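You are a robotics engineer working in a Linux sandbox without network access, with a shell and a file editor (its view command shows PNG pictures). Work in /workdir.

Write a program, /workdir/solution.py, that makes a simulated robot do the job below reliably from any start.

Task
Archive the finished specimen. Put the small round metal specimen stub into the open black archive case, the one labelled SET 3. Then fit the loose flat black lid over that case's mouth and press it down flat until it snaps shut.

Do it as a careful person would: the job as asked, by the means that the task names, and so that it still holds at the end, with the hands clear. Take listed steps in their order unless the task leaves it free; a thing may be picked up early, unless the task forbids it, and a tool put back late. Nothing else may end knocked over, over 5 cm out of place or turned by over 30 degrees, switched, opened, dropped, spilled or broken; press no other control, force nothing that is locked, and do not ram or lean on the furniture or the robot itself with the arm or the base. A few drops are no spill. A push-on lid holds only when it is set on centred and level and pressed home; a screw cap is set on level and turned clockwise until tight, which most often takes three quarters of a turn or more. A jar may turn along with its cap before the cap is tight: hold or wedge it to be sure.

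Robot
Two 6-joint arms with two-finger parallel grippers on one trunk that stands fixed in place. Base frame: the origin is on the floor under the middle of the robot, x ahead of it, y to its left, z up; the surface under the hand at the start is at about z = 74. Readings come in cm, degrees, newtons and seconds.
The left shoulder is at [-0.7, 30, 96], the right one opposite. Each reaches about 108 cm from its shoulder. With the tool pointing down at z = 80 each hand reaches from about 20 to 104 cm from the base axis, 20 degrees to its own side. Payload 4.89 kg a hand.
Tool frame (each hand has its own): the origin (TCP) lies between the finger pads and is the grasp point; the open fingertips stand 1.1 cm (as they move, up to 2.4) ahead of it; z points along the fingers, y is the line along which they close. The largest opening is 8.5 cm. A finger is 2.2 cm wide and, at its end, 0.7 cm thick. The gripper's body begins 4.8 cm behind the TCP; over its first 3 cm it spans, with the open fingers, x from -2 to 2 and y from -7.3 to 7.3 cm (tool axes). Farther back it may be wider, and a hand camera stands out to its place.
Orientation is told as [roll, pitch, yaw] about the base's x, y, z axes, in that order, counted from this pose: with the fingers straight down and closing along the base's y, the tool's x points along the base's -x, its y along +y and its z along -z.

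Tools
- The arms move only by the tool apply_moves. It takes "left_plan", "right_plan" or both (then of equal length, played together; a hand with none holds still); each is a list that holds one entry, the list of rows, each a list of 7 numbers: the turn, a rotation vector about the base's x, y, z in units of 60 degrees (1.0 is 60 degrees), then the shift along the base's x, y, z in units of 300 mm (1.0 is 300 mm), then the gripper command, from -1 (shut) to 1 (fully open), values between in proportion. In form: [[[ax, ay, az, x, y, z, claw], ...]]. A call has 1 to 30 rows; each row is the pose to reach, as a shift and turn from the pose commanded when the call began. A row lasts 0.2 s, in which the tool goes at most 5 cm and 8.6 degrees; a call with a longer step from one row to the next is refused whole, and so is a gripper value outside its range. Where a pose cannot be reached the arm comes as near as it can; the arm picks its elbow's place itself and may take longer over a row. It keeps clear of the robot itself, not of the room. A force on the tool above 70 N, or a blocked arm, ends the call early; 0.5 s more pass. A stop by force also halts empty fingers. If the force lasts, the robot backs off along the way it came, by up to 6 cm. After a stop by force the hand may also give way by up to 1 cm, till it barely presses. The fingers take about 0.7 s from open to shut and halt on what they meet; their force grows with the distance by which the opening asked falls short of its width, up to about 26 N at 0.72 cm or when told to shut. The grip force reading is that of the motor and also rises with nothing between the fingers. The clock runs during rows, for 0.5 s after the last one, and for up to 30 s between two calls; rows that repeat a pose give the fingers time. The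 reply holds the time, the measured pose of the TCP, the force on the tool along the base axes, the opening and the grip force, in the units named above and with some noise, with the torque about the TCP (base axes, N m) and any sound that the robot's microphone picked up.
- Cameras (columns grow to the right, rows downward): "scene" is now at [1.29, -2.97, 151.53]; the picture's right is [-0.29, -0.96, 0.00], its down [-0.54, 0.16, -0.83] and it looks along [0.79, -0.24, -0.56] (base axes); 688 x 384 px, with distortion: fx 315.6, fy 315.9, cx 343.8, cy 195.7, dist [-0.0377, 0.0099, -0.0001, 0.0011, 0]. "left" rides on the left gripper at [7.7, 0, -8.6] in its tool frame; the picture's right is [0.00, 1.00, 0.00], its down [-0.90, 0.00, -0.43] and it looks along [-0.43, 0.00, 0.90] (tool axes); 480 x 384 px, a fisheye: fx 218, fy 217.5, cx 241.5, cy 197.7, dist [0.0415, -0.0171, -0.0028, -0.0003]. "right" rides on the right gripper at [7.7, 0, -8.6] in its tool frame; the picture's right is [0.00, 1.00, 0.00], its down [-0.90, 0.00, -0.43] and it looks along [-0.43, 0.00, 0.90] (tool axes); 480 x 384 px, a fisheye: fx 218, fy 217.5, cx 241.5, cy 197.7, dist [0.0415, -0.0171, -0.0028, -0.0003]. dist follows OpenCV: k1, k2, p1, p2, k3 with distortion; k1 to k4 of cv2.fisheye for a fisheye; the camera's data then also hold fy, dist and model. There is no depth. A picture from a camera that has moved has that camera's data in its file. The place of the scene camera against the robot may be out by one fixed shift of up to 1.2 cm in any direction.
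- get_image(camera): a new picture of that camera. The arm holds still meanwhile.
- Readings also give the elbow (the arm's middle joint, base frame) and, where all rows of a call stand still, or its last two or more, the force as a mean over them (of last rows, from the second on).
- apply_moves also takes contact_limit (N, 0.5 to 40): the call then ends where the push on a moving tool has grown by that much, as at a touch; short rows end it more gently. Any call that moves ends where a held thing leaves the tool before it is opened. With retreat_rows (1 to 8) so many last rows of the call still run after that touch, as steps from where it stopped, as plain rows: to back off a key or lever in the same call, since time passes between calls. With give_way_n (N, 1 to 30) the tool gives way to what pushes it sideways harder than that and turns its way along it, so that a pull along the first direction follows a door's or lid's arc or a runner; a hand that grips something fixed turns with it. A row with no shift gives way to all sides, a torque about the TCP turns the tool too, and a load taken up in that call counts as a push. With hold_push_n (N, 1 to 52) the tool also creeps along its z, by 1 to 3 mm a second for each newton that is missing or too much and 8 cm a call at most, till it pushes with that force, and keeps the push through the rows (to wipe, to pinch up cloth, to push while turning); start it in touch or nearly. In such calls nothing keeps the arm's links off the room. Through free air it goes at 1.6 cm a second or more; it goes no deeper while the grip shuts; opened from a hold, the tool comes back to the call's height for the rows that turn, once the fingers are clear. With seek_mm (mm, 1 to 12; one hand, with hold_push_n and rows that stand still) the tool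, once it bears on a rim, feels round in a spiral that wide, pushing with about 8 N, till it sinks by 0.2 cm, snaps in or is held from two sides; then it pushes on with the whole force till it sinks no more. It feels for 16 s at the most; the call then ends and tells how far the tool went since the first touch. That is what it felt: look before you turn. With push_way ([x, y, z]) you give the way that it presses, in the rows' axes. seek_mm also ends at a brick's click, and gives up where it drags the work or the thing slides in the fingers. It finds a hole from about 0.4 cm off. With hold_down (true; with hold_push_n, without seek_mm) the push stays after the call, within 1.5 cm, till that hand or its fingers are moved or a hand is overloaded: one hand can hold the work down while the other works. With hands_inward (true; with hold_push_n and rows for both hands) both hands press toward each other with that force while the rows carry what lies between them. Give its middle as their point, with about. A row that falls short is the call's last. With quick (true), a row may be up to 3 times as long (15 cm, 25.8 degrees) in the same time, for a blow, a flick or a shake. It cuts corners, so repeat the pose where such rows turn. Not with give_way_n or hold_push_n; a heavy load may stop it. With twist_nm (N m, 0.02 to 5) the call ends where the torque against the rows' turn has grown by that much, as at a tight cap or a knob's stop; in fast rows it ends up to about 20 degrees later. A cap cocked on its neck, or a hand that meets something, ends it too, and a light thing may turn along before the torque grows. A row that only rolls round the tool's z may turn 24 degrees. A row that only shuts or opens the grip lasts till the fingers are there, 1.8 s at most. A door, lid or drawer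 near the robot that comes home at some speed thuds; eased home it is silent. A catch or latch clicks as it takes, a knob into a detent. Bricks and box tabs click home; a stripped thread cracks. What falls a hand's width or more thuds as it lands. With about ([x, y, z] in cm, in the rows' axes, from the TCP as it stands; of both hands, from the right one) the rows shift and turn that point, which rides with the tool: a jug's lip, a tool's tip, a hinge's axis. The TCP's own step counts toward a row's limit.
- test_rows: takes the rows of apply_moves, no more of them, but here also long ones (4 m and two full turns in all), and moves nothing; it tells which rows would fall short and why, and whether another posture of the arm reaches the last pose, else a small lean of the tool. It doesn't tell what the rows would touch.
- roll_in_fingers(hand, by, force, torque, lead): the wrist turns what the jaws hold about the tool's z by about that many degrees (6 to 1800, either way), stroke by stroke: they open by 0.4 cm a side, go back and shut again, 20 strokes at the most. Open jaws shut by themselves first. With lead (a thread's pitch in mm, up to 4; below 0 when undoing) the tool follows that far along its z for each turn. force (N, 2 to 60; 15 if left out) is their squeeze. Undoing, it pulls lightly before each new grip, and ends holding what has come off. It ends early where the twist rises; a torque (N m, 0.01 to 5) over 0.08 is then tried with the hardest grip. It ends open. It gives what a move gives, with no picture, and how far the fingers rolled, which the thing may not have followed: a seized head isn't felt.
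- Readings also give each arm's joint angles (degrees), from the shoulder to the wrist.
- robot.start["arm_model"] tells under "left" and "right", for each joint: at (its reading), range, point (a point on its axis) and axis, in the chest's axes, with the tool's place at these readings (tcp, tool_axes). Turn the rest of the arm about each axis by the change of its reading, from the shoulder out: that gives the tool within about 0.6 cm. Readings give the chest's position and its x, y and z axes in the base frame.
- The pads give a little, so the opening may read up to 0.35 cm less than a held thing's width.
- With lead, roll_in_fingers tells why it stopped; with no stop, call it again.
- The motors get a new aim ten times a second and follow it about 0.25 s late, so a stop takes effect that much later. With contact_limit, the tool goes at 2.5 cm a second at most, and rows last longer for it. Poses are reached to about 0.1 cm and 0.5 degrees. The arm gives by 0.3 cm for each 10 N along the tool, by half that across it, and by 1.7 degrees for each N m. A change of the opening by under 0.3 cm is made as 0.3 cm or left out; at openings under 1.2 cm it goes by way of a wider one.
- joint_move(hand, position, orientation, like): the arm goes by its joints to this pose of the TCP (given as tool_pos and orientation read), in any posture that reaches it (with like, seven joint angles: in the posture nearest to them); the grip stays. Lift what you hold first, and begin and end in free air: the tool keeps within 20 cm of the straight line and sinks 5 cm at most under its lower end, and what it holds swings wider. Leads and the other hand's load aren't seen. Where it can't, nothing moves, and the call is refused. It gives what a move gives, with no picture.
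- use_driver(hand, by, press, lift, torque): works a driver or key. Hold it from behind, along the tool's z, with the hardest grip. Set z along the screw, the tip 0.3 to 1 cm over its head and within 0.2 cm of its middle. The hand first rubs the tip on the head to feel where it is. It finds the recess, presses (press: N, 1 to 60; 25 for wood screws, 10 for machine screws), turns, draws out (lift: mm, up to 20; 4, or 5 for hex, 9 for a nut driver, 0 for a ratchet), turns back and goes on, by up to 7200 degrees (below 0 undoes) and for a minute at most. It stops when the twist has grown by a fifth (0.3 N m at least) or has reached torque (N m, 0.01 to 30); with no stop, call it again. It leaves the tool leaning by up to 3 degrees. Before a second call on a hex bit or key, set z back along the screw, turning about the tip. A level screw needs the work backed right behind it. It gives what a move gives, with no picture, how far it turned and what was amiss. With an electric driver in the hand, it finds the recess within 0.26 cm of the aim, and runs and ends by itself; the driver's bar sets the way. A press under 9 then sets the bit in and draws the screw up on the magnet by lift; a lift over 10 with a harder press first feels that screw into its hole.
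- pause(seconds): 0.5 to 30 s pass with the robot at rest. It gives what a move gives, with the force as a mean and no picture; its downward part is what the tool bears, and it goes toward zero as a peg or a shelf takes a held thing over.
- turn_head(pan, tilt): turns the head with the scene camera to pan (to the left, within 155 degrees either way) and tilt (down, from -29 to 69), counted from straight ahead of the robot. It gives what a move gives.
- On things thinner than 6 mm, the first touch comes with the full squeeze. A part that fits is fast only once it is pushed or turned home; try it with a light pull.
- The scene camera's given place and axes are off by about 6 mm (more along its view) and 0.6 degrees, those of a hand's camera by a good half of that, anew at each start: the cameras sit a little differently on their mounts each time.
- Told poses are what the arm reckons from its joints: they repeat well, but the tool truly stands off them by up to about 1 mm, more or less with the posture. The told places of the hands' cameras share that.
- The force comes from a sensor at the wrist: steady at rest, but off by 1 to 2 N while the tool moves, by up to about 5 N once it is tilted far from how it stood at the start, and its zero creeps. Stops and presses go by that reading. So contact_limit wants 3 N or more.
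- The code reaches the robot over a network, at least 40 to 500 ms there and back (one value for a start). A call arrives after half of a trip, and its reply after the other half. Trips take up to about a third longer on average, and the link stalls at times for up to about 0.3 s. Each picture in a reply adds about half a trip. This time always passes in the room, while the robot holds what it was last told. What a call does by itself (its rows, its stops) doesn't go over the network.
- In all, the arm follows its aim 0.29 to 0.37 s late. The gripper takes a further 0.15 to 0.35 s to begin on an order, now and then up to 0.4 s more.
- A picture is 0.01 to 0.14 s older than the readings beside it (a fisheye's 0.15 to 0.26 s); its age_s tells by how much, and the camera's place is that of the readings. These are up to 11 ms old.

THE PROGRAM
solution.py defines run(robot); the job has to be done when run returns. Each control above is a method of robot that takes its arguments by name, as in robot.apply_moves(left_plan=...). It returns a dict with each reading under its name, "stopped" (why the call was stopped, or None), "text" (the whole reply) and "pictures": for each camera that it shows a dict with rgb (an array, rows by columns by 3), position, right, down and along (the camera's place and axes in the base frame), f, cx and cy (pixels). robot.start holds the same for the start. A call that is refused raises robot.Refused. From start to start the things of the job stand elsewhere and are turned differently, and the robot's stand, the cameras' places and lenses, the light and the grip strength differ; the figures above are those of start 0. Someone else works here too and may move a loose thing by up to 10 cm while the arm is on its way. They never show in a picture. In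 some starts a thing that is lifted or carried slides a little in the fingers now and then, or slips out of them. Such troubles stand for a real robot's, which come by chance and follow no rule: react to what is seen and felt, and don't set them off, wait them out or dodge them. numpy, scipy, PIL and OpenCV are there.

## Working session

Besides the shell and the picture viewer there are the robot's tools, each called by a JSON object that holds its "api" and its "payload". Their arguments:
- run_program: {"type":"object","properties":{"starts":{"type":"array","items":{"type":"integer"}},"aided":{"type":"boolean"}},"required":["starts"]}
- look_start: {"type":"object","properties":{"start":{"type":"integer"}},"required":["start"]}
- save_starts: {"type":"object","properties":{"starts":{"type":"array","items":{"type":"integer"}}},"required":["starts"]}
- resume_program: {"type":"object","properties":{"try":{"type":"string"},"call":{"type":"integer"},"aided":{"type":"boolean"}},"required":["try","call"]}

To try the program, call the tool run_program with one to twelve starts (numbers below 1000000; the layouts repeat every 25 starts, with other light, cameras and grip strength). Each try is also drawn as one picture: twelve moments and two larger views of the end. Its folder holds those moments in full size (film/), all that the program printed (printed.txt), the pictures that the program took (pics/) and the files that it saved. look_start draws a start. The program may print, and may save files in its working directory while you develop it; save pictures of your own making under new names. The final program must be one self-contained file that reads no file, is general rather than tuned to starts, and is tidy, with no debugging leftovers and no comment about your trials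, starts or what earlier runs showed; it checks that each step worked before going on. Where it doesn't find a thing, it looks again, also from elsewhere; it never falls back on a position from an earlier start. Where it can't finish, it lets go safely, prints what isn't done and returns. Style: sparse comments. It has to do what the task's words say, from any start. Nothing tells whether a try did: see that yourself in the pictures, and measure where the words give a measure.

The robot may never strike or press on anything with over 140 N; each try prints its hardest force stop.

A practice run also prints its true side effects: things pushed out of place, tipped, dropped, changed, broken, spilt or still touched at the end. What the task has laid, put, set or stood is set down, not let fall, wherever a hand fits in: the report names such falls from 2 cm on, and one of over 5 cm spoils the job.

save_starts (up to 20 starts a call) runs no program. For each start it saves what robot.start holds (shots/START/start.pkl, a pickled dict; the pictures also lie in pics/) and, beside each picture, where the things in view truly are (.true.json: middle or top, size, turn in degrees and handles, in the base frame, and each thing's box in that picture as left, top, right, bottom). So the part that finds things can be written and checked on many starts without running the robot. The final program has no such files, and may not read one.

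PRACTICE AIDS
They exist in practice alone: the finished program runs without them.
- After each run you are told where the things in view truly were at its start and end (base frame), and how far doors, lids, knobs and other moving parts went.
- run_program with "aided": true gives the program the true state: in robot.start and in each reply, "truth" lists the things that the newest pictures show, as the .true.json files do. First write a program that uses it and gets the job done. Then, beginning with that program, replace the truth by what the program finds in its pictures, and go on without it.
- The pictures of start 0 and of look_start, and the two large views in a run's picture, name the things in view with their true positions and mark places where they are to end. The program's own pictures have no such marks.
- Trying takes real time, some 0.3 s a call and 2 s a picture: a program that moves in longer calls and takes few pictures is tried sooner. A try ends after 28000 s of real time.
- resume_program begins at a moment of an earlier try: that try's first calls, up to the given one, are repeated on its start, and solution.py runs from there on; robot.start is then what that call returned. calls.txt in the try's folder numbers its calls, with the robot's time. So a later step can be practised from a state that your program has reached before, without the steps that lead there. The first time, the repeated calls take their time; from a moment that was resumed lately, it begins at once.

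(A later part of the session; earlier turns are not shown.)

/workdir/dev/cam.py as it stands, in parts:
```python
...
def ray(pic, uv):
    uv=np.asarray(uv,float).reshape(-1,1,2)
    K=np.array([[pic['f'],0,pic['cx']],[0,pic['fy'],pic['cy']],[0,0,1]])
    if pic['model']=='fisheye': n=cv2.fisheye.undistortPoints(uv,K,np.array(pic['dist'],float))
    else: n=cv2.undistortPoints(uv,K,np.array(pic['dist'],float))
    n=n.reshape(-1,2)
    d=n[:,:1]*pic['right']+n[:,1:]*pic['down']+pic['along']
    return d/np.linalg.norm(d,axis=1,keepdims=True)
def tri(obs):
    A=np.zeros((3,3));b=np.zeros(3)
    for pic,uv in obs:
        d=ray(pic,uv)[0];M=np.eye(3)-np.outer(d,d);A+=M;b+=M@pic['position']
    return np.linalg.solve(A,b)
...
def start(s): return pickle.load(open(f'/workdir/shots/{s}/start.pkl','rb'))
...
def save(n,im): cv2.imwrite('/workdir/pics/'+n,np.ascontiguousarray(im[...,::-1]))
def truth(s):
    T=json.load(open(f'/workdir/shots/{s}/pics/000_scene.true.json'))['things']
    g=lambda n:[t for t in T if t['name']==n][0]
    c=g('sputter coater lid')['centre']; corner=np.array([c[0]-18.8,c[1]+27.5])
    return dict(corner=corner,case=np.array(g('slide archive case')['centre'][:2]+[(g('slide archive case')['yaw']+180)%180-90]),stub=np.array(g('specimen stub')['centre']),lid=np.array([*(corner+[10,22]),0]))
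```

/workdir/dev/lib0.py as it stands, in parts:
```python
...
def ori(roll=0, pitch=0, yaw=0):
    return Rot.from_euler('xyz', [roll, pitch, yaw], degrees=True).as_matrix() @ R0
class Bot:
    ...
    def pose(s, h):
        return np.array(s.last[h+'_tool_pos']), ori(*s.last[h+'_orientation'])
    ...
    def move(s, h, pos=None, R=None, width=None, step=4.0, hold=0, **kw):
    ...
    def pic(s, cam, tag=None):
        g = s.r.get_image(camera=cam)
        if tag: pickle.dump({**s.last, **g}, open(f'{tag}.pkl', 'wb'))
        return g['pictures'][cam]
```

View /workdir/pics/o.png

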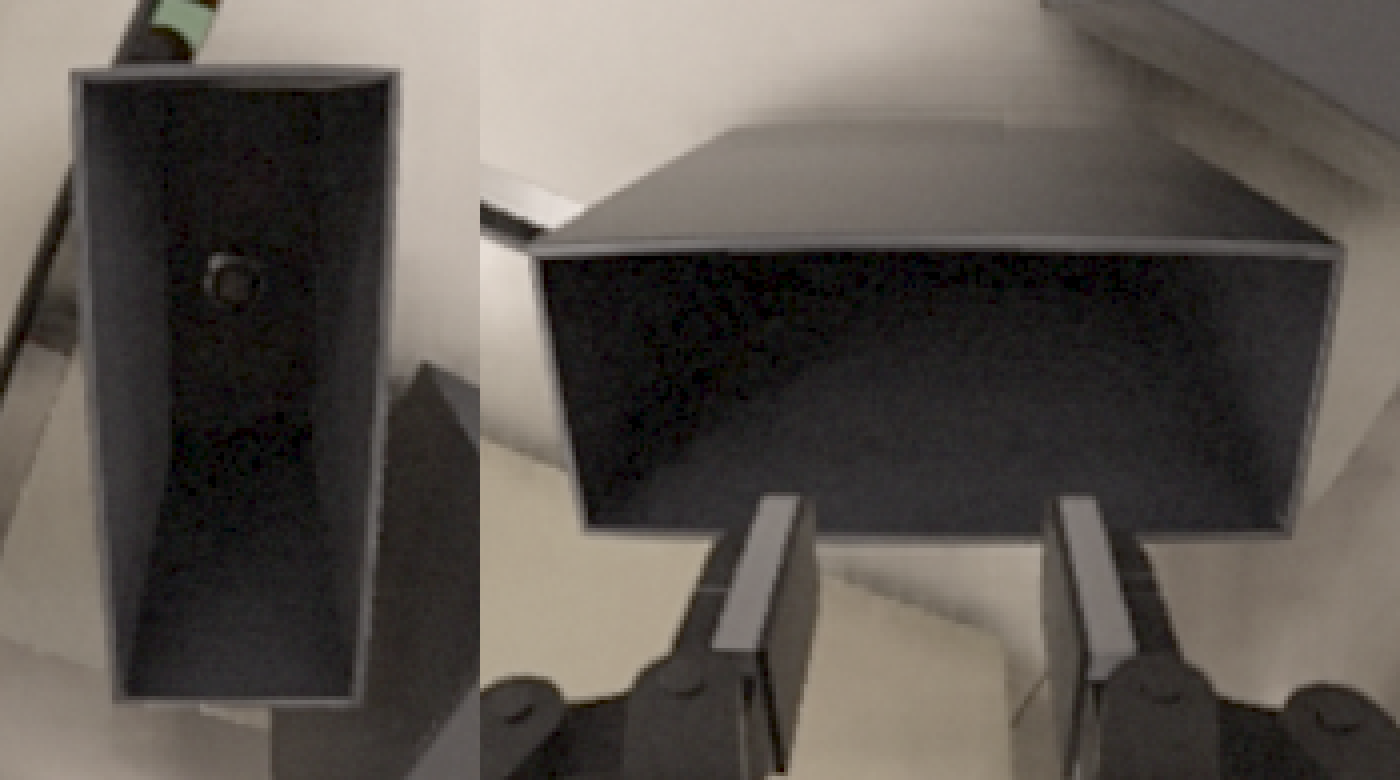

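```bash
cd /workdir/dev; cat > p1_vision.py <<'E'
"""Put the specimen stub into the open archive case, then fit its lid and snap it shut.

Lengths are in cm and angles in degrees, in the base frame. A "spot" is (x, y, yaw).
"""
import itertools

import cv2
import numpy as np
from scipy.ndimage import map_coordinates
from scipy.optimize import least_squares
from scipy.spatial.transform import Rotation
from scipy.special import ndtr

TABLE = 74.0
LENGTH, WIDTH, HEIGHT, WALL = 17.0, 7.2, 18.4, 0.3
RIM = TABLE + HEIGHT
LID_THICK, STAND_HEIGHT = 0.6, 3.5
STUB_RADIUS, STUB_HEIGHT = 1.25, 1.8
BENCH_DEPTH, BENCH_SPAN = 45.0, 110.0

OPEN = 8.5
UP = np.array([0.0, 0.0, 1.0])
FINGERS_DOWN = np.diag([-1.0, 1.0, -1.0])


def turn(vector):
    return Rotation.from_rotvec(vector, degrees=True).as_matrix()


def wrap(angle, period=360.0):
    return (angle + period / 2) % period - period / 2


def place(spots, points):
    """Points given in the frame of a spot (or of many), in the base frame."""
    spots, points = np.asarray(spots, float)[..., None, :], np.asarray(points, float)
    c, s = np.cos(np.radians(spots[..., 2])), np.sin(np.radians(spots[..., 2]))
    x = spots[..., 0] + c * points[:, 0] - s * points[:, 1]
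    y = spots[..., 1] + s * points[:, 0] + c * points[:, 1]
    return np.stack([x, y, np.broadcast_to(points[:, 2], x.shape)], -1)


def at(spot, x, y, z):
    return place(spot, [[x, y, z]])[0]


def local(spot, points):
    return (np.asarray(points) - [spot[0], spot[1], 0.0]) @ turn(UP * spot[2])


def lattice(*axes):
    return np.stack(np.meshgrid(*axes, indexing="ij"), -1).reshape(-1, len(axes))


def around(middle, reach, step):
    return middle + np.arange(-reach, reach + step / 2, step)


def tip_reach(width):
    """How far the fingertips stand ahead of the TCP at this opening."""
    return float(np.interp(width, [2.4, 3.5, 5.0, 6.5, 7.2, OPEN], [2.42, 2.35, 2.16, 1.81, 1.62, 1.14]))


class View:
    """A picture with its camera. Places outside it or behind the hand read as NaN."""

    def __init__(self, picture, tool=None, width=OPEN):
        self.lens, self.tool, self.width = picture, tool, width
        self.grey = picture["rgb"].astype(np.float32).mean(2)
        self.held_lid = None
        self.correct(np.zeros(6))

    def correct(self, error):
        """Apply a mounting error: a shift and a turn, both in the camera's own axes."""
        axes = np.column_stack([self.lens[key] for key in ("right", "down", "along")])
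        self.eye = self.lens["position"] + axes @ error[:3]
        self.axes = axes @ turn(error[3:])

    def pixels(self, points):
        x, y, z = np.moveaxis((points - self.eye) @ self.axes, -1, 0)
        lens, k = self.lens, self.lens["dist"]
        r = np.hypot(x, y) + 1e-9
        angle = np.arctan2(r, z)
        if lens["model"] == "fisheye":
            scale = angle * np.polyval([k[3], k[2], k[1], k[0], 1], angle ** 2) / r
        else:
            r2 = np.tan(np.minimum(angle, 1.1)) ** 2
            scale = np.polyval([k[4], k[1], k[0], 1], r2) * np.sqrt(r2) / r
        return lens["f"] * x * scale + lens["cx"], lens["fy"] * y * scale + lens["cy"], angle

    def hidden(self, points):
        if self.tool is None:
            return False
        origin, axes = self.tool
        eye = (self.eye - origin) @ axes
        dx, dy, dz = np.moveaxis((points - self.eye) @ axes, -1, 0)
        half, tip = self.width / 2, tip_reach(self.width)
        hidden = -dx > 1.35 * dz
        for x in (-1.4, 0.0, 1.4):
            t = (x - eye[0]) / np.minimum(dx, -1e-6)
            y, z = np.abs(eye[1] + t * dy), eye[2] + t * dz
            hidden |= (z < tip + 0.6) & (y > half - 0.5) & (y < half + 1.7)
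            hidden |= (z < tip - 2.2) & (y > half - 0.5 + 0.9 * np.minimum(z - tip + 3.0, 0)) & (y < 9.0)
        if self.held_lid is not None:
            t = (self.held_lid[2] - eye[2]) / np.maximum(dz, 1e-6)
            hidden |= ((np.abs(eye[0] + t * dx - self.held_lid[0]) < LENGTH / 2 + 0.5)
                       & (np.abs(eye[1] + t * dy) < WIDTH / 2 + 0.5))
        return hidden

    def sample(self, points, image=None):
        u, v, angle = self.pixels(points)
        values = map_coordinates(self.grey if image is None else image, [v, u], order=1, cval=np.nan)
        return np.where((angle > 1.04) | self.hidden(points), np.nan, values)

    def shade(self):
        """Logarithmic brightness, so that differences do not depend on the exposure."""
        return np.log(cv2.GaussianBlur(self.grey, (0, 0), 0.7) + 0.06 * np.percentile(self.grey, 75))


def contrast(views, pairs, spots, scale=0.4):
    """For each spot, how well the first point of every pair looks lighter than the second."""
    pairs, total = np.asarray(pairs, float), np.zeros(len(spots))
    for view in views:
        shade = view.shade()
        for i in range(0, len(spots), 2000):
            light, dark = (view.sample(place(spots[i:i + 2000], pairs[:, k]), shade) for k in (0, 1))
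            total[i:i + 2000] += np.nan_to_num(np.tanh((light - dark) / scale)).mean(1)
    return total / len(views)


def best_spot(views, pairs, spots, scale=0.4):
    scores = contrast(views, pairs, spots, scale)
    return spots[scores.argmax()], scores.max()


def outline(inset, z, spacing=2.0):
    """Points round a case-sized rectangle, moved inward by inset, and the outward normals there."""
    a, b = LENGTH / 2, WIDTH / 2
    long, short = (np.linspace(1 - h, h - 1, int(round(2 * h / spacing))) for h in (a, b))
    rows = [(x, s * (b - inset), z, 0, s, 0) for s in (-1, 1) for x in long]
    rows += [(s * (a - inset), y, z, s, 0, 0) for s in (-1, 1) for y in short]
    return np.hsplit(np.array(rows, float), 2)


def bench_pairs(gap):
    """Light and dark points either side of the bench's edges and of the two shut cases."""
    top = RIM + LID_THICK
    pairs = [((gap, y, TABLE), (0, y, TABLE - gap)) for y in np.arange(3, 75, 6)]
    pairs += [((BENCH_DEPTH - gap, y, TABLE), (BENCH_DEPTH + gap, y, TABLE)) for y in np.arange(45, 90, 5)]
    pairs += [((x, gap, TABLE), (x, -gap, TABLE)) for x in np.arange(2, 44, 4)]
    pairs += [((x, 29.6 + gap, top), (x, 29.6 - gap, top)) for x in np.arange(24, 40, 3)]
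    pairs += [((22.5, 14.2 - gap, z), (22.5, 14.2 + gap, z)) for z in (76, 79, 82)]
    pairs += [((22.5, 29.6 + gap, z), (22.5, 29.6 - gap, z)) for z in (76, 79, 82, 85, 92)]
    for y in (16.0, 17.8, 19.6, 24.2, 26.0, 27.8):
        pairs += [((39.5 + gap, y, top), (39.5 - gap, y, top)), ((22.5, y, 89.3), (22.5, y, 86.2)),
                  ((22.5, y, 89.3), (22.5, y, 92.0))]
    return pairs


def find_bench(views, near=None):
    """The spot of the bench's front right corner and how clearly it is seen."""
    if near is None:
        near, _ = best_spot(views, bench_pairs(1.3), lattice(around(50, 24, 1.5), around(-30, 30, 1.5), around(0, 9, 3)))
    fine = lattice(around(near[0], 2.4, 0.3), around(near[1], 2.4, 0.3), around(near[2], 2.5, 0.5))
    return best_spot(views, bench_pairs(0.6), fine)


def mouth_pairs(gap):
    inner, normal = outline(WALL + gap, RIM)
    return np.stack([inner + normal * (WALL + 2 * gap), inner], 1)


def find_case(views, bench):
    """The spot where a case-sized mouth is much darker than what lies round it."""
    x, y, yaw = lattice(np.arange(2, BENCH_DEPTH, 1.0), np.arange(-2, 32, 1.0), np.arange(-90, 90, 7.5)).T
    free = ~((x > 19) & (y > 11.5))
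    spots = np.column_stack([place(bench, np.column_stack([x, y, 0 * x]))[:, :2], yaw + bench[2]])[free]
    shut = [at(bench, 31, y, RIM) for y in (17.8, 26.0)]
    inside = np.array([(x, y, RIM) for x in (-6, -2, 2, 6) for y in (-1.5, 1.5)])
    scores = contrast(views, mouth_pairs(0.7), spots, 0.6)
    for view in views:
        shade = view.shade()
        lids = view.sample(np.array(shut), shade)
        if np.isfinite(lids).any():
            darker = np.nanmean(lids) - view.sample(place(spots, inside), shade)
            scores += 0.5 * np.nan_to_num(np.tanh(darker / 0.4)).mean(1) / len(views)
    return spots[scores.argmax()], scores.max()
E
cat > t1.py <<'E'
import sys,time
from cam import start,truth,save
from p1_vision import *
def tool(d,h): return np.array(d[h+'_tool_pos']),Rotation.from_euler('xyz',d[h+'_orientation'],degrees=True).as_matrix()@FINGERS_DOWN
def views(d): return [View(d['pictures']['scene'])]+[View(d['pictures'][h],tool(d,h),d[h+'_width']) for h in ('left','right')]
if __name__=='__main__':
  np.set_printoptions(precision=1,suppress=True)
  for s in range(int(sys.argv[1]),int(sys.argv[2])):
    d=start(s);T=truth(s);V=views(d);t=time.time()
    b,sc=find_bench(V); t1=time.time()
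    c,cs=find_case(V,b); e=c-T['case']; e[2]=wrap(e[2],180)
    print(s,b-[*T['corner'],0],round(sc,2),'|',e,round(cs,2),round(t1-t,1),round(time.time()-t1,1))
E
python3 t1.py 0 13 > a.txt & python3 t1.py 13 25 > b.txt; wait; cat a.txt b.txt
python3 - <<'E'
from t1 import *
import pickle
ims=[]
for r,t,h in (('005_start4','a1','left'),('005_start4','a4','left'),('006_start4','r2','right')):
    d=pickle.load(open(f'../runs/{r}/{t}.pkl','rb')); v=View(d['pictures'][h],tool(d,h),d[h+'_width'])
    from cam import ray
    uv=lattice(np.arange(384.),np.arange(480.))[:,::-1]
    m=v.hidden(v.eye+50*ray(v.lens,uv.copy())).reshape(384,480)
    im=(255*(v.lens['rgb']/255.)**.6).astype(np.uint8); im[m,0]=160; ims.append(im)
save('o.png',np.hstack(ims))
E
```

```text
0 [ 0.3 -0.6  0.5] 0.55 | [ 0.2  0.1 -7. ] 0.86 0.8 0.5
1 [ 0.  -0.4  0. ] 0.56 | [ 0.  -0.1 -1.5] 0.67 0.8 0.5
2 [ 0.5 -0.7  0. ] 0.35 | [ 0.7 -0.6  1.5] 0.99 0.8 0.5
3 [-0.2 -0.7  0. ] 0.46 | [-0.3 -0.8 -3. ] 0.86 0.7 0.5
4 [ 0.  -0.6  0. ] 0.48 | [-0.5 -0.8 -1.5] 0.89 0.8 0.5
5 [ 0.4 -0.6  0. ] 0.44 | [ 0.  -0.5 -1.5] 0.71 0.7 0.4
6 [ 3.5 -1.2  1.5] 0.28 | [ 4.3 -1.  -6. ] 0.69 0.9 0.5
7 [-0.2 -0.7 -0.5] 0.44 | [-0.4 -0.9 -1.5] 0.9 0.8 0.5
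8 [0.3 0.7 0. ] 0.49 | [ 0.3  0.6 -3.5] 0.84 0.7 0.5
9 [ 0.8 -0.1 -0.5] 0.3 | [ 0.3  0.4 -1. ] 0.83 0.8 0.5
10 [3.2 0.1 0.5] 0.21 | [ 2.8 -0.1  2.5] 0.57 0.8 0.5
11 [ 1.3 -0.3  0.5] 0.35 | [0.2 0.4 0.5] 0.61 0.9 0.5
12 [ 0.4  0.1 -0.5] 0.38 | [ 0.2 -0.3 -3. ] 1.03 0.7 0.4
13 [ 0.  -0.1  0. ] 0.46 | [ 0.  -0.9  1. ] 1.15 0.8 0.5
14 [ 0.2 -0.4  0. ] 0.42 | [-0.6 -0.2 -0.5] 0.87 0.8 0.5
15 [ 0.9 -0.5  0.5] 0.41 | [-0.2  0.1 -2. ] 1.17 0.7 0.5
16 [2.4 0.1 0. ] 0.27 | [-0.1  0.3 -4. ] 1.08 0.7 0.5
17 [0.3 0.5 0. ] 0.43 | [-0.3  0.  -2. ] 0.78 0.9 0.5
18 [0.1 0.  0. ] 0.44 | [ 0.2 -0.6 -1. ] 0.82 0.7 0.5
19 [ 2.2 -0.2  0. ] 0.29 | [ 0.4 -0.7  2. ] 0.61 0.7 0.4
20 [ 1.  -0.6  0.5] 0.31 | [-0.5  0.2 -2. ] 1.17 0.7 0.6
21 [ 0.6 -0.7  0. ] 0.45 | [ 0.5 -0.4 -0.5] 1.16 0.7 0.5
22 [ 0.4 -0.1  0. ] 0.4 | [-0.6 -0.7  0. ] 0.62 0.9 0.6
23 [ 2.  -0.9  0.5] 0.31 | [ 0.7 -1.  -5. ] 0.81 0.8 0.5
24 [ 0.1 -1.3  0. ] 0.4 | [-0.5 -0.9 -3. ] 1.07 0.8 0.5
```

View /workdir/pics/o.png

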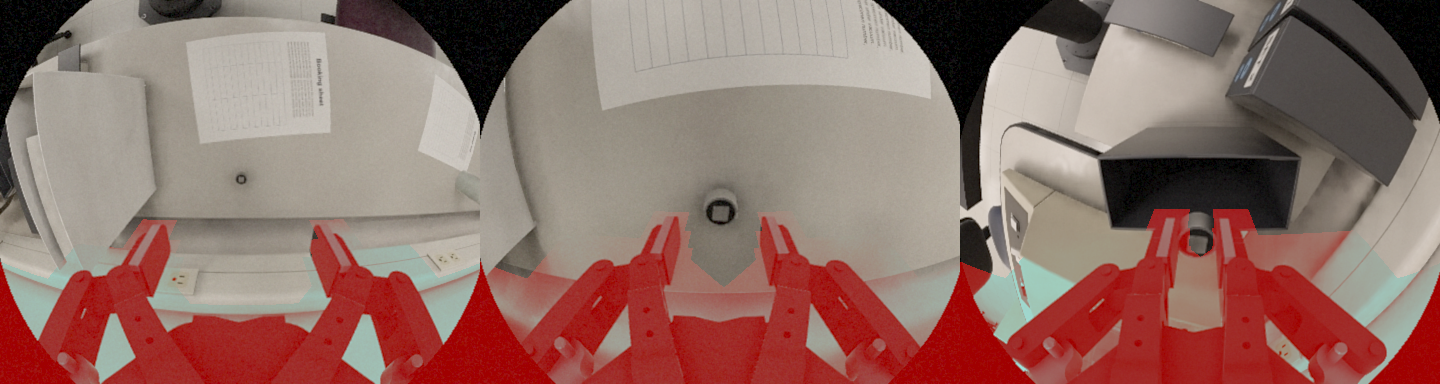

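```bash
cd /workdir/dev && cat > e6.py <<'E'
def run(robot):
    b = Bot(robot)
    p,R=b.pose('right')
    for f in (12,25,35,45):
        b.move('right', hold=5, hold_push_n=f)
    b.pic('right','r1')
    b.move('right', hold=3, hold_push_n=2)
    b.move('right', width=7.7, hold=1)
    b.move('right', p+[0,0,6])
    b.move('right', [60,-18,112], ori(0,-55,-75), width=8.5); b.pic('right','c1')
    b.move('right', [52,-22,115], ori(0,-55,-40)); b.pic('right','c2')
    b.move('right', [62,-20,124], ori(0,-30,-70)); b.pic('right','c3')
E
cat lib0.py e6.py > ../solution.py
```

```text
(no output)
```

{"api": "resume_program", "payload": {"try": "006_start4", "call": 41}}

```text
start 4: the program ran to its end; ended at 92 s after 14 calls; force stops 0; side effects: none; picture: runs/012_start4/film.png
truly, at the start (base frame, cm): specimen stub middle [78.7, 32.9, 74.9], turned 174.0 degrees; slide archive case middle [66.5, -21.8, 83.2], turned 114.0 degrees; sputter coater lid middle [62.8, -54.5, 115.4], turned to -0.0 degrees (shut 0.0, open 88.0); ring binder middle [69.0, 9.5, 88.5], turned -90.0 degrees; sputter coater power switch middle [44.3, -45.0, 88.5], turned to -0.0 degrees (shut 0.0, open 36.0); slide archive case lid middle [75.0, -1.0, 92.7], turned -90.0 degrees; slide archive case lid middle [75.0, -9.2, 92.7], turned -90.0 degrees; sputter coater timer knob middle [44.7, -57.0, 88.0], turned to 0.0 degrees (shut 0.0, open 180.0)
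truly, at the end (base frame, cm): slide archive case middle [66.5, -21.8, 83.2], turned 114.0 degrees; slide archive case lid middle [66.5, -21.8, 92.7], turned -66.0 degrees; sputter coater lid middle [62.8, -54.5, 115.4], turned to -0.0 degrees (shut 0.0, open 88.0); slide archive case lid middle [75.0, -9.2, 92.7], turned -90.0 degrees; slide archive case lid middle [75.0, -1.0, 92.7], turned -90.0 degrees
truly, parts that move: sputter coater lid turns from 0 (shut) to 88 (open) degrees: -0 at the start, -0 to -0 on the way, -0 at the end; sputter coater power switch turns from 0 (shut) to 36 (open) degrees: -0 at the start, -0 to -0 on the way, -0 at the end; sputter coater timer knob turns from 0 (shut) to 180 (open) degrees: 0 at the start, 0 to 0 on the way, 0 at the end; sputter coater pump button slides from 0 (shut) to 3 (open) mm: -0 at the start, -0 to -0 on the way, -0 at the end
 t 72.2 right [66.53, -21.78, 94.27] [-0.1, -0.3, 24.1] F [1.0, -0.4, 11.2] T [0.0, 0.25, 0.03] w 7.21 44.4  []
 t 74.2 right [66.51, -21.76, 94.17] [0.0, -0.2, 24.1] F [-3.8, -1.6, 24.4] T [0.07, 0.33, 0.01] w 7.21 44.8  ['heard: snap']
 t 76.3 right [66.51, -21.76, 94.16] [-0.1, -0.6, 24.1] F [-7.0, -2.5, 34.0] T [0.11, 0.25, -0.02] w 7.21 44.6  []
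 t 78.3 right [66.57, -21.76, 93.92] [-0.3, -0.8, 24.0] F [-5.8, -3.3, 44.4] T [0.06, 0.26, 0.02] w 7.21 44.8  []
 t 80.3 right [66.49, -21.75, 93.9] [-0.4, -0.7, 24.0] F [-0.9, -0.8, 3.7] T [-0.08, -0.34, -0.03] w 7.21 44.2  []
 t 81.9 right [66.52, -21.76, 93.82] [-0.1, -0.3, 24.0] F [0.5, 0.3, 0.0] T [-0.04, 0.06, 0.0] w 7.75 0.1  []
 t 83.2 right [66.52, -21.86, 100.35] [-0.1, -0.4, 24.0] F [0.2, 0.1, 0.0] T [-0.01, 0.03, -0.03] w 7.75 0.0  []
 t 86.8 right [59.93, -17.98, 111.99] [-0.2, -54.9, -74.5] F [0.5, 1.0, -0.2] T [-0.1, -0.01, -0.03] w 8.53 0.1  []
 t 89.0 right [52.04, -21.96, 114.91] [0.2, -55.1, -40.3] F [2.4, 0.8, -1.1] T [-0.13, 0.09, -0.25] w 8.53 0.1  []
 t 91.3 right [62.04, -20.04, 124.05] [-0.3, -29.8, -69.8] F [0.8, 0.7, 0.4] T [-0.04, 0.07, -0.04] w 8.53 0.0  []
```

```bash
cd /workdir/dev; python3 -c "
from cam import *
L=lambda t: pickle.load(open(f'../runs/012_start4/{t}.pkl','rb'))['pictures']['right']
ims=[L(t)['rgb'].copy() for t in ('c1','c2','c3')]
save('o.png',np.hstack(ims))
"
```

```text
(no output)
```

View /workdir/pics/o.png

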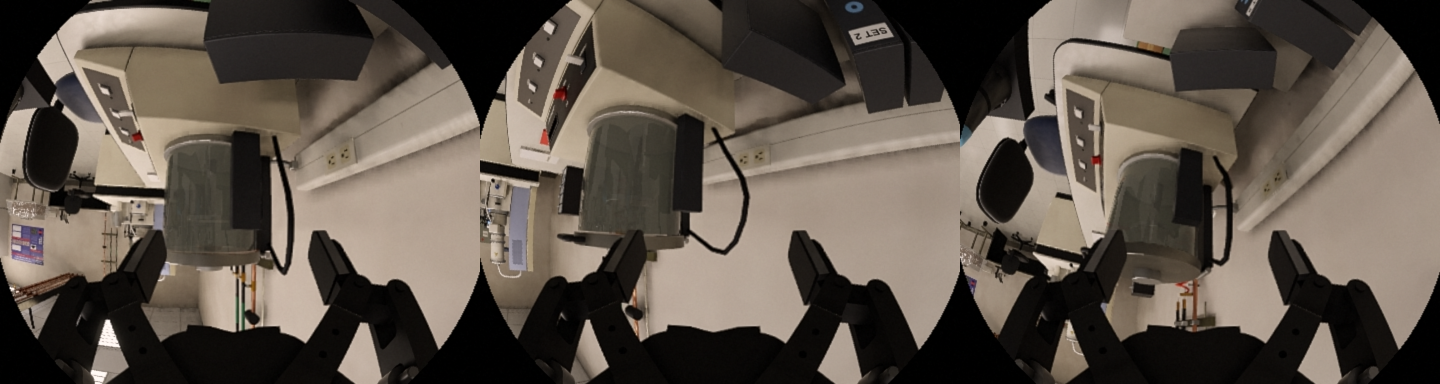

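```bash
cd /workdir/dev; python3 -c "
from cam import *
L=lambda t: pickle.load(open(f'../runs/012_start4/{t}.pkl','rb'))['pictures']['right']
c=[L(t) for t in ('c1','c2','c3')]
for n,uv in dict(base=[(275,137),(235,128),(255,157)],bend=[(291,210),(267,197),(269,190)],top=[(285,272),(245,252),(263,262)],post1=[(233,228),(193,210),(213,222)],post2=[(258,228),(221,210),(240,224)]).items(): print(n,tri(list(zip(c,uv))).round(1)-[44,-27,0])
"
cat > p2_model.py <<'E'


# Fixtures, measured from the bench's front right corner: (low corner, high corner, rounding).
FIXTURES = {
    "binder": ((12.5, 33.0, TABLE), (37.5, 40.0, TABLE + 29), 0),
    "shut cases": ((22.5, 14.2, TABLE), (39.5, 29.6, RIM + LID_THICK), 0),
    "duct": ((47.0, -50, 84), (60, 200, 98), 0),
    "wall": ((50.0, -200, 0), (60, 200, 250), 0),
    "coater": ((-14, -50, 60), (36, -12.5, 92), 0),
    "chamber": ((18.8, -27.5, 92), (18.8, -27.5, 116.3), 12),
    "chamber handle": ((4.5, -32, 113), (23, -23, 120), 0),
    "post": ((21, -17.5, 92), (25, -13.5, 111), 0),
    "cable": ((28.5, -16, 93), (29.5, -7.5, 119), 1),
}

# Poses of a hand are (x, y, z, roll, pitch, yaw), as the robot reads them out.
SIDE = {"left": 1.0, "right": -1.0}
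SHOULDER = np.array([6.0, 42.0, 96.0])
UPPER_ARM, FOREARM, WRIST_ACROSS, WRIST_AHEAD, WRIST_BACK = 42.5, 39.2, 12.7, 10.0, 24.2


def pose_at(point, yaw=0.0, pitch=0.0, roll=0.0):
    return np.array([*point, roll, pitch, yaw], float)


def attitude(pose):
    return Rotation.from_euler("xyz", np.asarray(pose)[..., 3:], degrees=True).as_matrix()


def tool_axes(pose):
    return attitude(pose) @ FINGERS_DOWN


def shifted(pose, shift):
    return np.concatenate([pose[:3] + shift, pose[3:]])


def backed(pose, distance):
    return shifted(pose, -distance * tool_axes(pose)[:, 2])


def hand_spheres(width):
    """The gripper, its camera and the last link as rows of (x, y, z, radius) in the tool frame."""
    half, tip = width / 2, tip_reach(width)
    finger = [(x, half + 0.35, tip - z, 0.4) for x in (-0.7, 0.7) for z in (0.4, 1.5, 2.6)]
    finger += [(0, half + 1.0, tip - 4.2, 1.4), (0, 3.2 + half / 2, -5.3, 1.9), (0, 3.2 + half / 2, -7.0, 1.9)]
    rows = finger + [(x, -y, z, r) for x, y, z, r in finger]
    rows += [(8.3, 0, -9.8, 2.4), (5.5, 0, -11.5, 1.6)] + [(0, 0, z, 4.0) for z in (-11.5, -15, -19, -23, -26)]
    return np.array(rows)


def arm_spheres(hand, poses, carried):
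    """Centres and radii of spheres that cover the arm at each pose, and the reach it has to spare."""
    axes, tcp = tool_axes(poses), poses[:, :3]
    shoulder = SHOULDER * [1, SIDE[hand], 1]
    last = tcp - WRIST_BACK * axes[:, :, 2]
    dx, dy = (last - shoulder)[:, :2].T
    heading = np.arctan2(dy, dx) + SIDE[hand] * np.arcsin(np.minimum(13.3 / np.hypot(dx, dy), 1))
    ahead = np.column_stack([np.cos(heading), np.sin(heading), 0 * heading])
    left = np.cross(UP, ahead)
    link = np.cross(axes[:, :, 2], left)
    middle = last - WRIST_AHEAD * link / np.linalg.norm(link, axis=1, keepdims=True)
    first = middle + WRIST_ACROSS * SIDE[hand] * left
    out, rise = ((first - shoulder) * ahead).sum(1), first[:, 2] - shoulder[2]
    span = np.hypot(out, rise)
    lift = np.arctan2(rise, out) + np.arccos(np.minimum((UPPER_ARM ** 2 + span ** 2 - FOREARM ** 2) / (2 * UPPER_ARM * span), 1))
    elbow = shoulder + UPPER_ARM * (np.cos(lift)[:, None] * ahead + np.sin(lift)[:, None] * UP)
    links = [a + t * (b - a) for a, b, ts in ((last, middle, (0.4, 0.8)), (middle, first, (-0.15, 0.15, 0.5, 0.85, 1.16)),
                                             (first, elbow, np.arange(0.1, 0.8, 0.1))) for t in ts]
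    centres = np.concatenate([tcp[:, None] + carried[:, :3] @ axes.transpose(0, 2, 1), np.stack(links, 1)], 1)
    return centres, np.concatenate([carried[:, 3], np.full(len(links), 4.1)]), UPPER_ARM + FOREARM - span


def box_distance(points, box):
    spot, low, high, rounding = box
    points = local(spot, points)
    beyond = np.maximum(np.maximum(np.subtract(low, points), points - high), 0)
    return np.hypot(np.maximum(np.hypot(beyond[..., 0], beyond[..., 1]) - rounding, 0), beyond[..., 2])


def clearance(hand, poses, carried, boxes):
    """The least gap between the arm and the boxes at each pose; negative where it is out of reach."""
    centres, radii, spare = arm_spheres(hand, np.atleast_2d(poses), carried)
    gaps = np.min([(box_distance(centres, box) - radii).min(1) for box in boxes], 0)
    return np.where(spare > 0.8, gaps, -5.0)


def slab(spot, low, high):
    return spot, (-LENGTH / 2, -WIDTH / 2, low), (LENGTH / 2, WIDTH / 2, high), 0
E
cat > t2.py <<'E'
exec(open('p1_vision.py').read()); exec(open('p2_model.py').read())
from cam import truth
np.set_printoptions(precision=1,suppress=True)
for s in range(25):
    T=truth(s); bench=np.array([*T['corner'],0]); case=T['case']
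    fx=[(bench,*b) for b in FIXTURES.values()]; lid=slab(T['lid'],TABLE,78.1); cs=slab(case,TABLE,RIM)
    P=np.array([pose_at([*T['stub'][:2],76.8],y,p) for y in range(-120,121,15) for p in (0,-10,10,-20,20,-30)])
    o=[]
    for h in ('left','right'):
        c=clearance(h,P,hand_spheres(5),fx+[lid,cs]); k=np.argmax(np.minimum(c,3)-.03*abs(P[:,4])-.003*abs(P[:,5])); o.append((round(c[k],1),P[k,4:]))
    rel=[clearance(h,pose_at(at(bench,6,42,76.8)),hand_spheres(5),fx+[lid,cs])[0] for h in ('left','right')]
    P=np.array([pose_at([*case[:2],85.3],wrap(case[2]+y),p,r) for y in (-90,90) for p in (0,-4,4) for r in (0,-4,4)])
    c=clearance('right',P,hand_spheres(3.5),fx); k=np.argmax(np.minimum(c,2.5)-.1*abs(P[:,3:5]).sum(1)-.003*abs(P[:,5]))
    pl=clearance('right',pose_at([*case[:2],94.1],case[2]),hand_spheres(7.7),fx)[0]; pl2=clearance('right',pose_at([*case[:2],94.1],case[2]),hand_spheres(7.7),fx[2:])[0]
    pk=clearance('right',pose_at([*T['lid'][:2],79.2],0),hand_spheres(8.5),fx+[cs])[0]
    print(s,'L',*o[0],'R',o[1][0],'relay',np.array(rel),'ins',c[[0,9]],round(c[k],1),P[k,3:],'lid',round(pk,1),'place',round(pl,1),round(pl2,1))
E
python3 t2.py
```

```text
base [ 28.7 -14.   92.9]
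bend [ 27.2  -6.1 107.8]
top [ 28.8 -12.  117. ]
post1 [ 21.1 -16.3 109.7]
post2 [ 25.5 -14.5 109.7]
0 L 2.9 [-10. -30.] R -5.0 relay [2.8 2.8] ins [-0.3  0. ] 1.6 [-4.  0. 90.] lid 4.3 place 0.0 0.0
1 L 2.5 [-20. -90.] R -4.1 relay [2.8 2.8] ins [-0.3  0.3] 2.1 [-4.  4. 84.] lid 4.3 place 2.4 2.4
2 L 3.4 [-10.   0.] R -5.0 relay [2.8 2.8] ins [-0.3  3.6] 3.6 [ 0.  0. 81.] lid 4.3 place 2.6 3.8
3 L 7.2 [0. 0.] R -5.0 relay [2.8 2.8] ins [9.2 8.7] 9.2 [  0.   0. -57.] lid 4.3 place 9.3 9.3
4 L 8.3 [0. 0.] R -5.0 relay [2.8 2.8] ins [1.5 1.5] 2.8 [  0.   4. 114.] lid 4.3 place 1.8 1.8
5 L 2.7 [-20. -90.] R -1.1 relay [2.8 2.8] ins [-3. -3.] -1.5 [ 0.  4. 84.] lid 4.3 place -0.9 -0.9
6 L 7.3 [0. 0.] R -5.0 relay [2.8 2.8] ins [-0.3  0.4] 1.9 [-4.  0. 90.] lid 4.3 place 0.0 0.4
7 L 3.1 [-10. -60.] R -4.1 relay [2.8 2.8] ins [0.5 4.1] 4.1 [ 0.  0. 61.] lid 3.2 place 4.4 4.4
8 L 1.6 [-20. -60.] R -2.2 relay [2.8 2.8] ins [1.8 2.1] 2.7 [ -4.   0. 101.] lid 4.3 place 2.8 2.8
9 L 11.3 [0. 0.] R -5.0 relay [2.8 2.8] ins [0.8 3.6] 3.6 [ 0.  0. 68.] lid 4.3 place 3.8 3.8
10 L 3.4 [-10. -75.] R -0.8 relay [2.8 2.8] ins [0.6 0.4] 1.2 [  4.   0. -92.] lid 4.3 place 1.0 1.0
11 L 3.5 [  0. -15.] R 2.8 relay [2.8 2.8] ins [-0.3  0.2] 1.8 [-4.  0. 90.] lid 4.3 place 0.0 0.2
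12 L 11.8 [0. 0.] R -3.6 relay [2.8 2.8] ins [5.5 7.6] 7.6 [ 0.  0. 85.] lid 4.3 place 8.2 8.2
13 L 4.6 [-20.   0.] R -5.0 relay [2.8 2.8] ins [8.  9.3] 9.3 [ 0.  0. 74.] lid 4.0 place 9.9 9.9
14 L 14.2 [0. 0.] R -5.0 relay [2.8 2.8] ins [-0.   1.7] 3.0 [ 0.  4. 83.] lid 4.3 place 2.0 2.0
15 L 5.1 [0. 0.] R -5.0 relay [2.8 2.8] ins [12.4  7. ] 12.4 [  0.   0. -80.] lid 4.3 place 11.8 11.8
16 L 12.5 [0. 0.] R -2.7 relay [2.8 2.8] ins [6.2 9.1] 9.1 [ 0.  0. 64.] lid 1.4 place 9.3 12.1
17 L 6.3 [0. 0.] R -5.0 relay [2.8 2.8] ins [0.  3.8] 3.8 [ 0.  0. 92.] lid 4.3 place 2.1 4.7
18 L 3.7 [-10. -60.] R -5.0 relay [2.8 2.8] ins [0.2 3.4] 3.4 [ 0.  0. 61.] lid 2.5 place 3.7 3.7
19 L 2.7 [0. 0.] R -5.0 relay [2.8 2.8] ins [9.8 9.8] 9.8 [  0.   0. -77.] lid 2.0 place 13.8 13.8
20 L 6.0 [0. 0.] R -5.0 relay [2.8 2.8] ins [9. 9.] 9.0 [  0.   0. -50.] lid 1.3 place 9.1 9.1
21 L 12.0 [0. 0.] R -5.0 relay [2.8 2.8] ins [1.  3.5] 3.5 [ 0.  0. 83.] lid 4.3 place 3.8 3.8
22 L 3.1 [-10. -45.] R 2.9 relay [2.8 2.8] ins [-0.3  1.3] 1.9 [-4.  0. 90.] lid 4.3 place 0.0 1.3
23 L 12.8 [0. 0.] R -5.0 relay [2.8 2.8] ins [5.8 5.8] 5.8 [  0.   0. -17.] lid 1.6 place 6.0 6.0
24 L 9.8 [0. 0.] R -5.0 relay [2.8 2.8] ins [6.3 6.3] 6.3 [  0.   0. -57.] lid 2.1 place 9.9 9.9
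```

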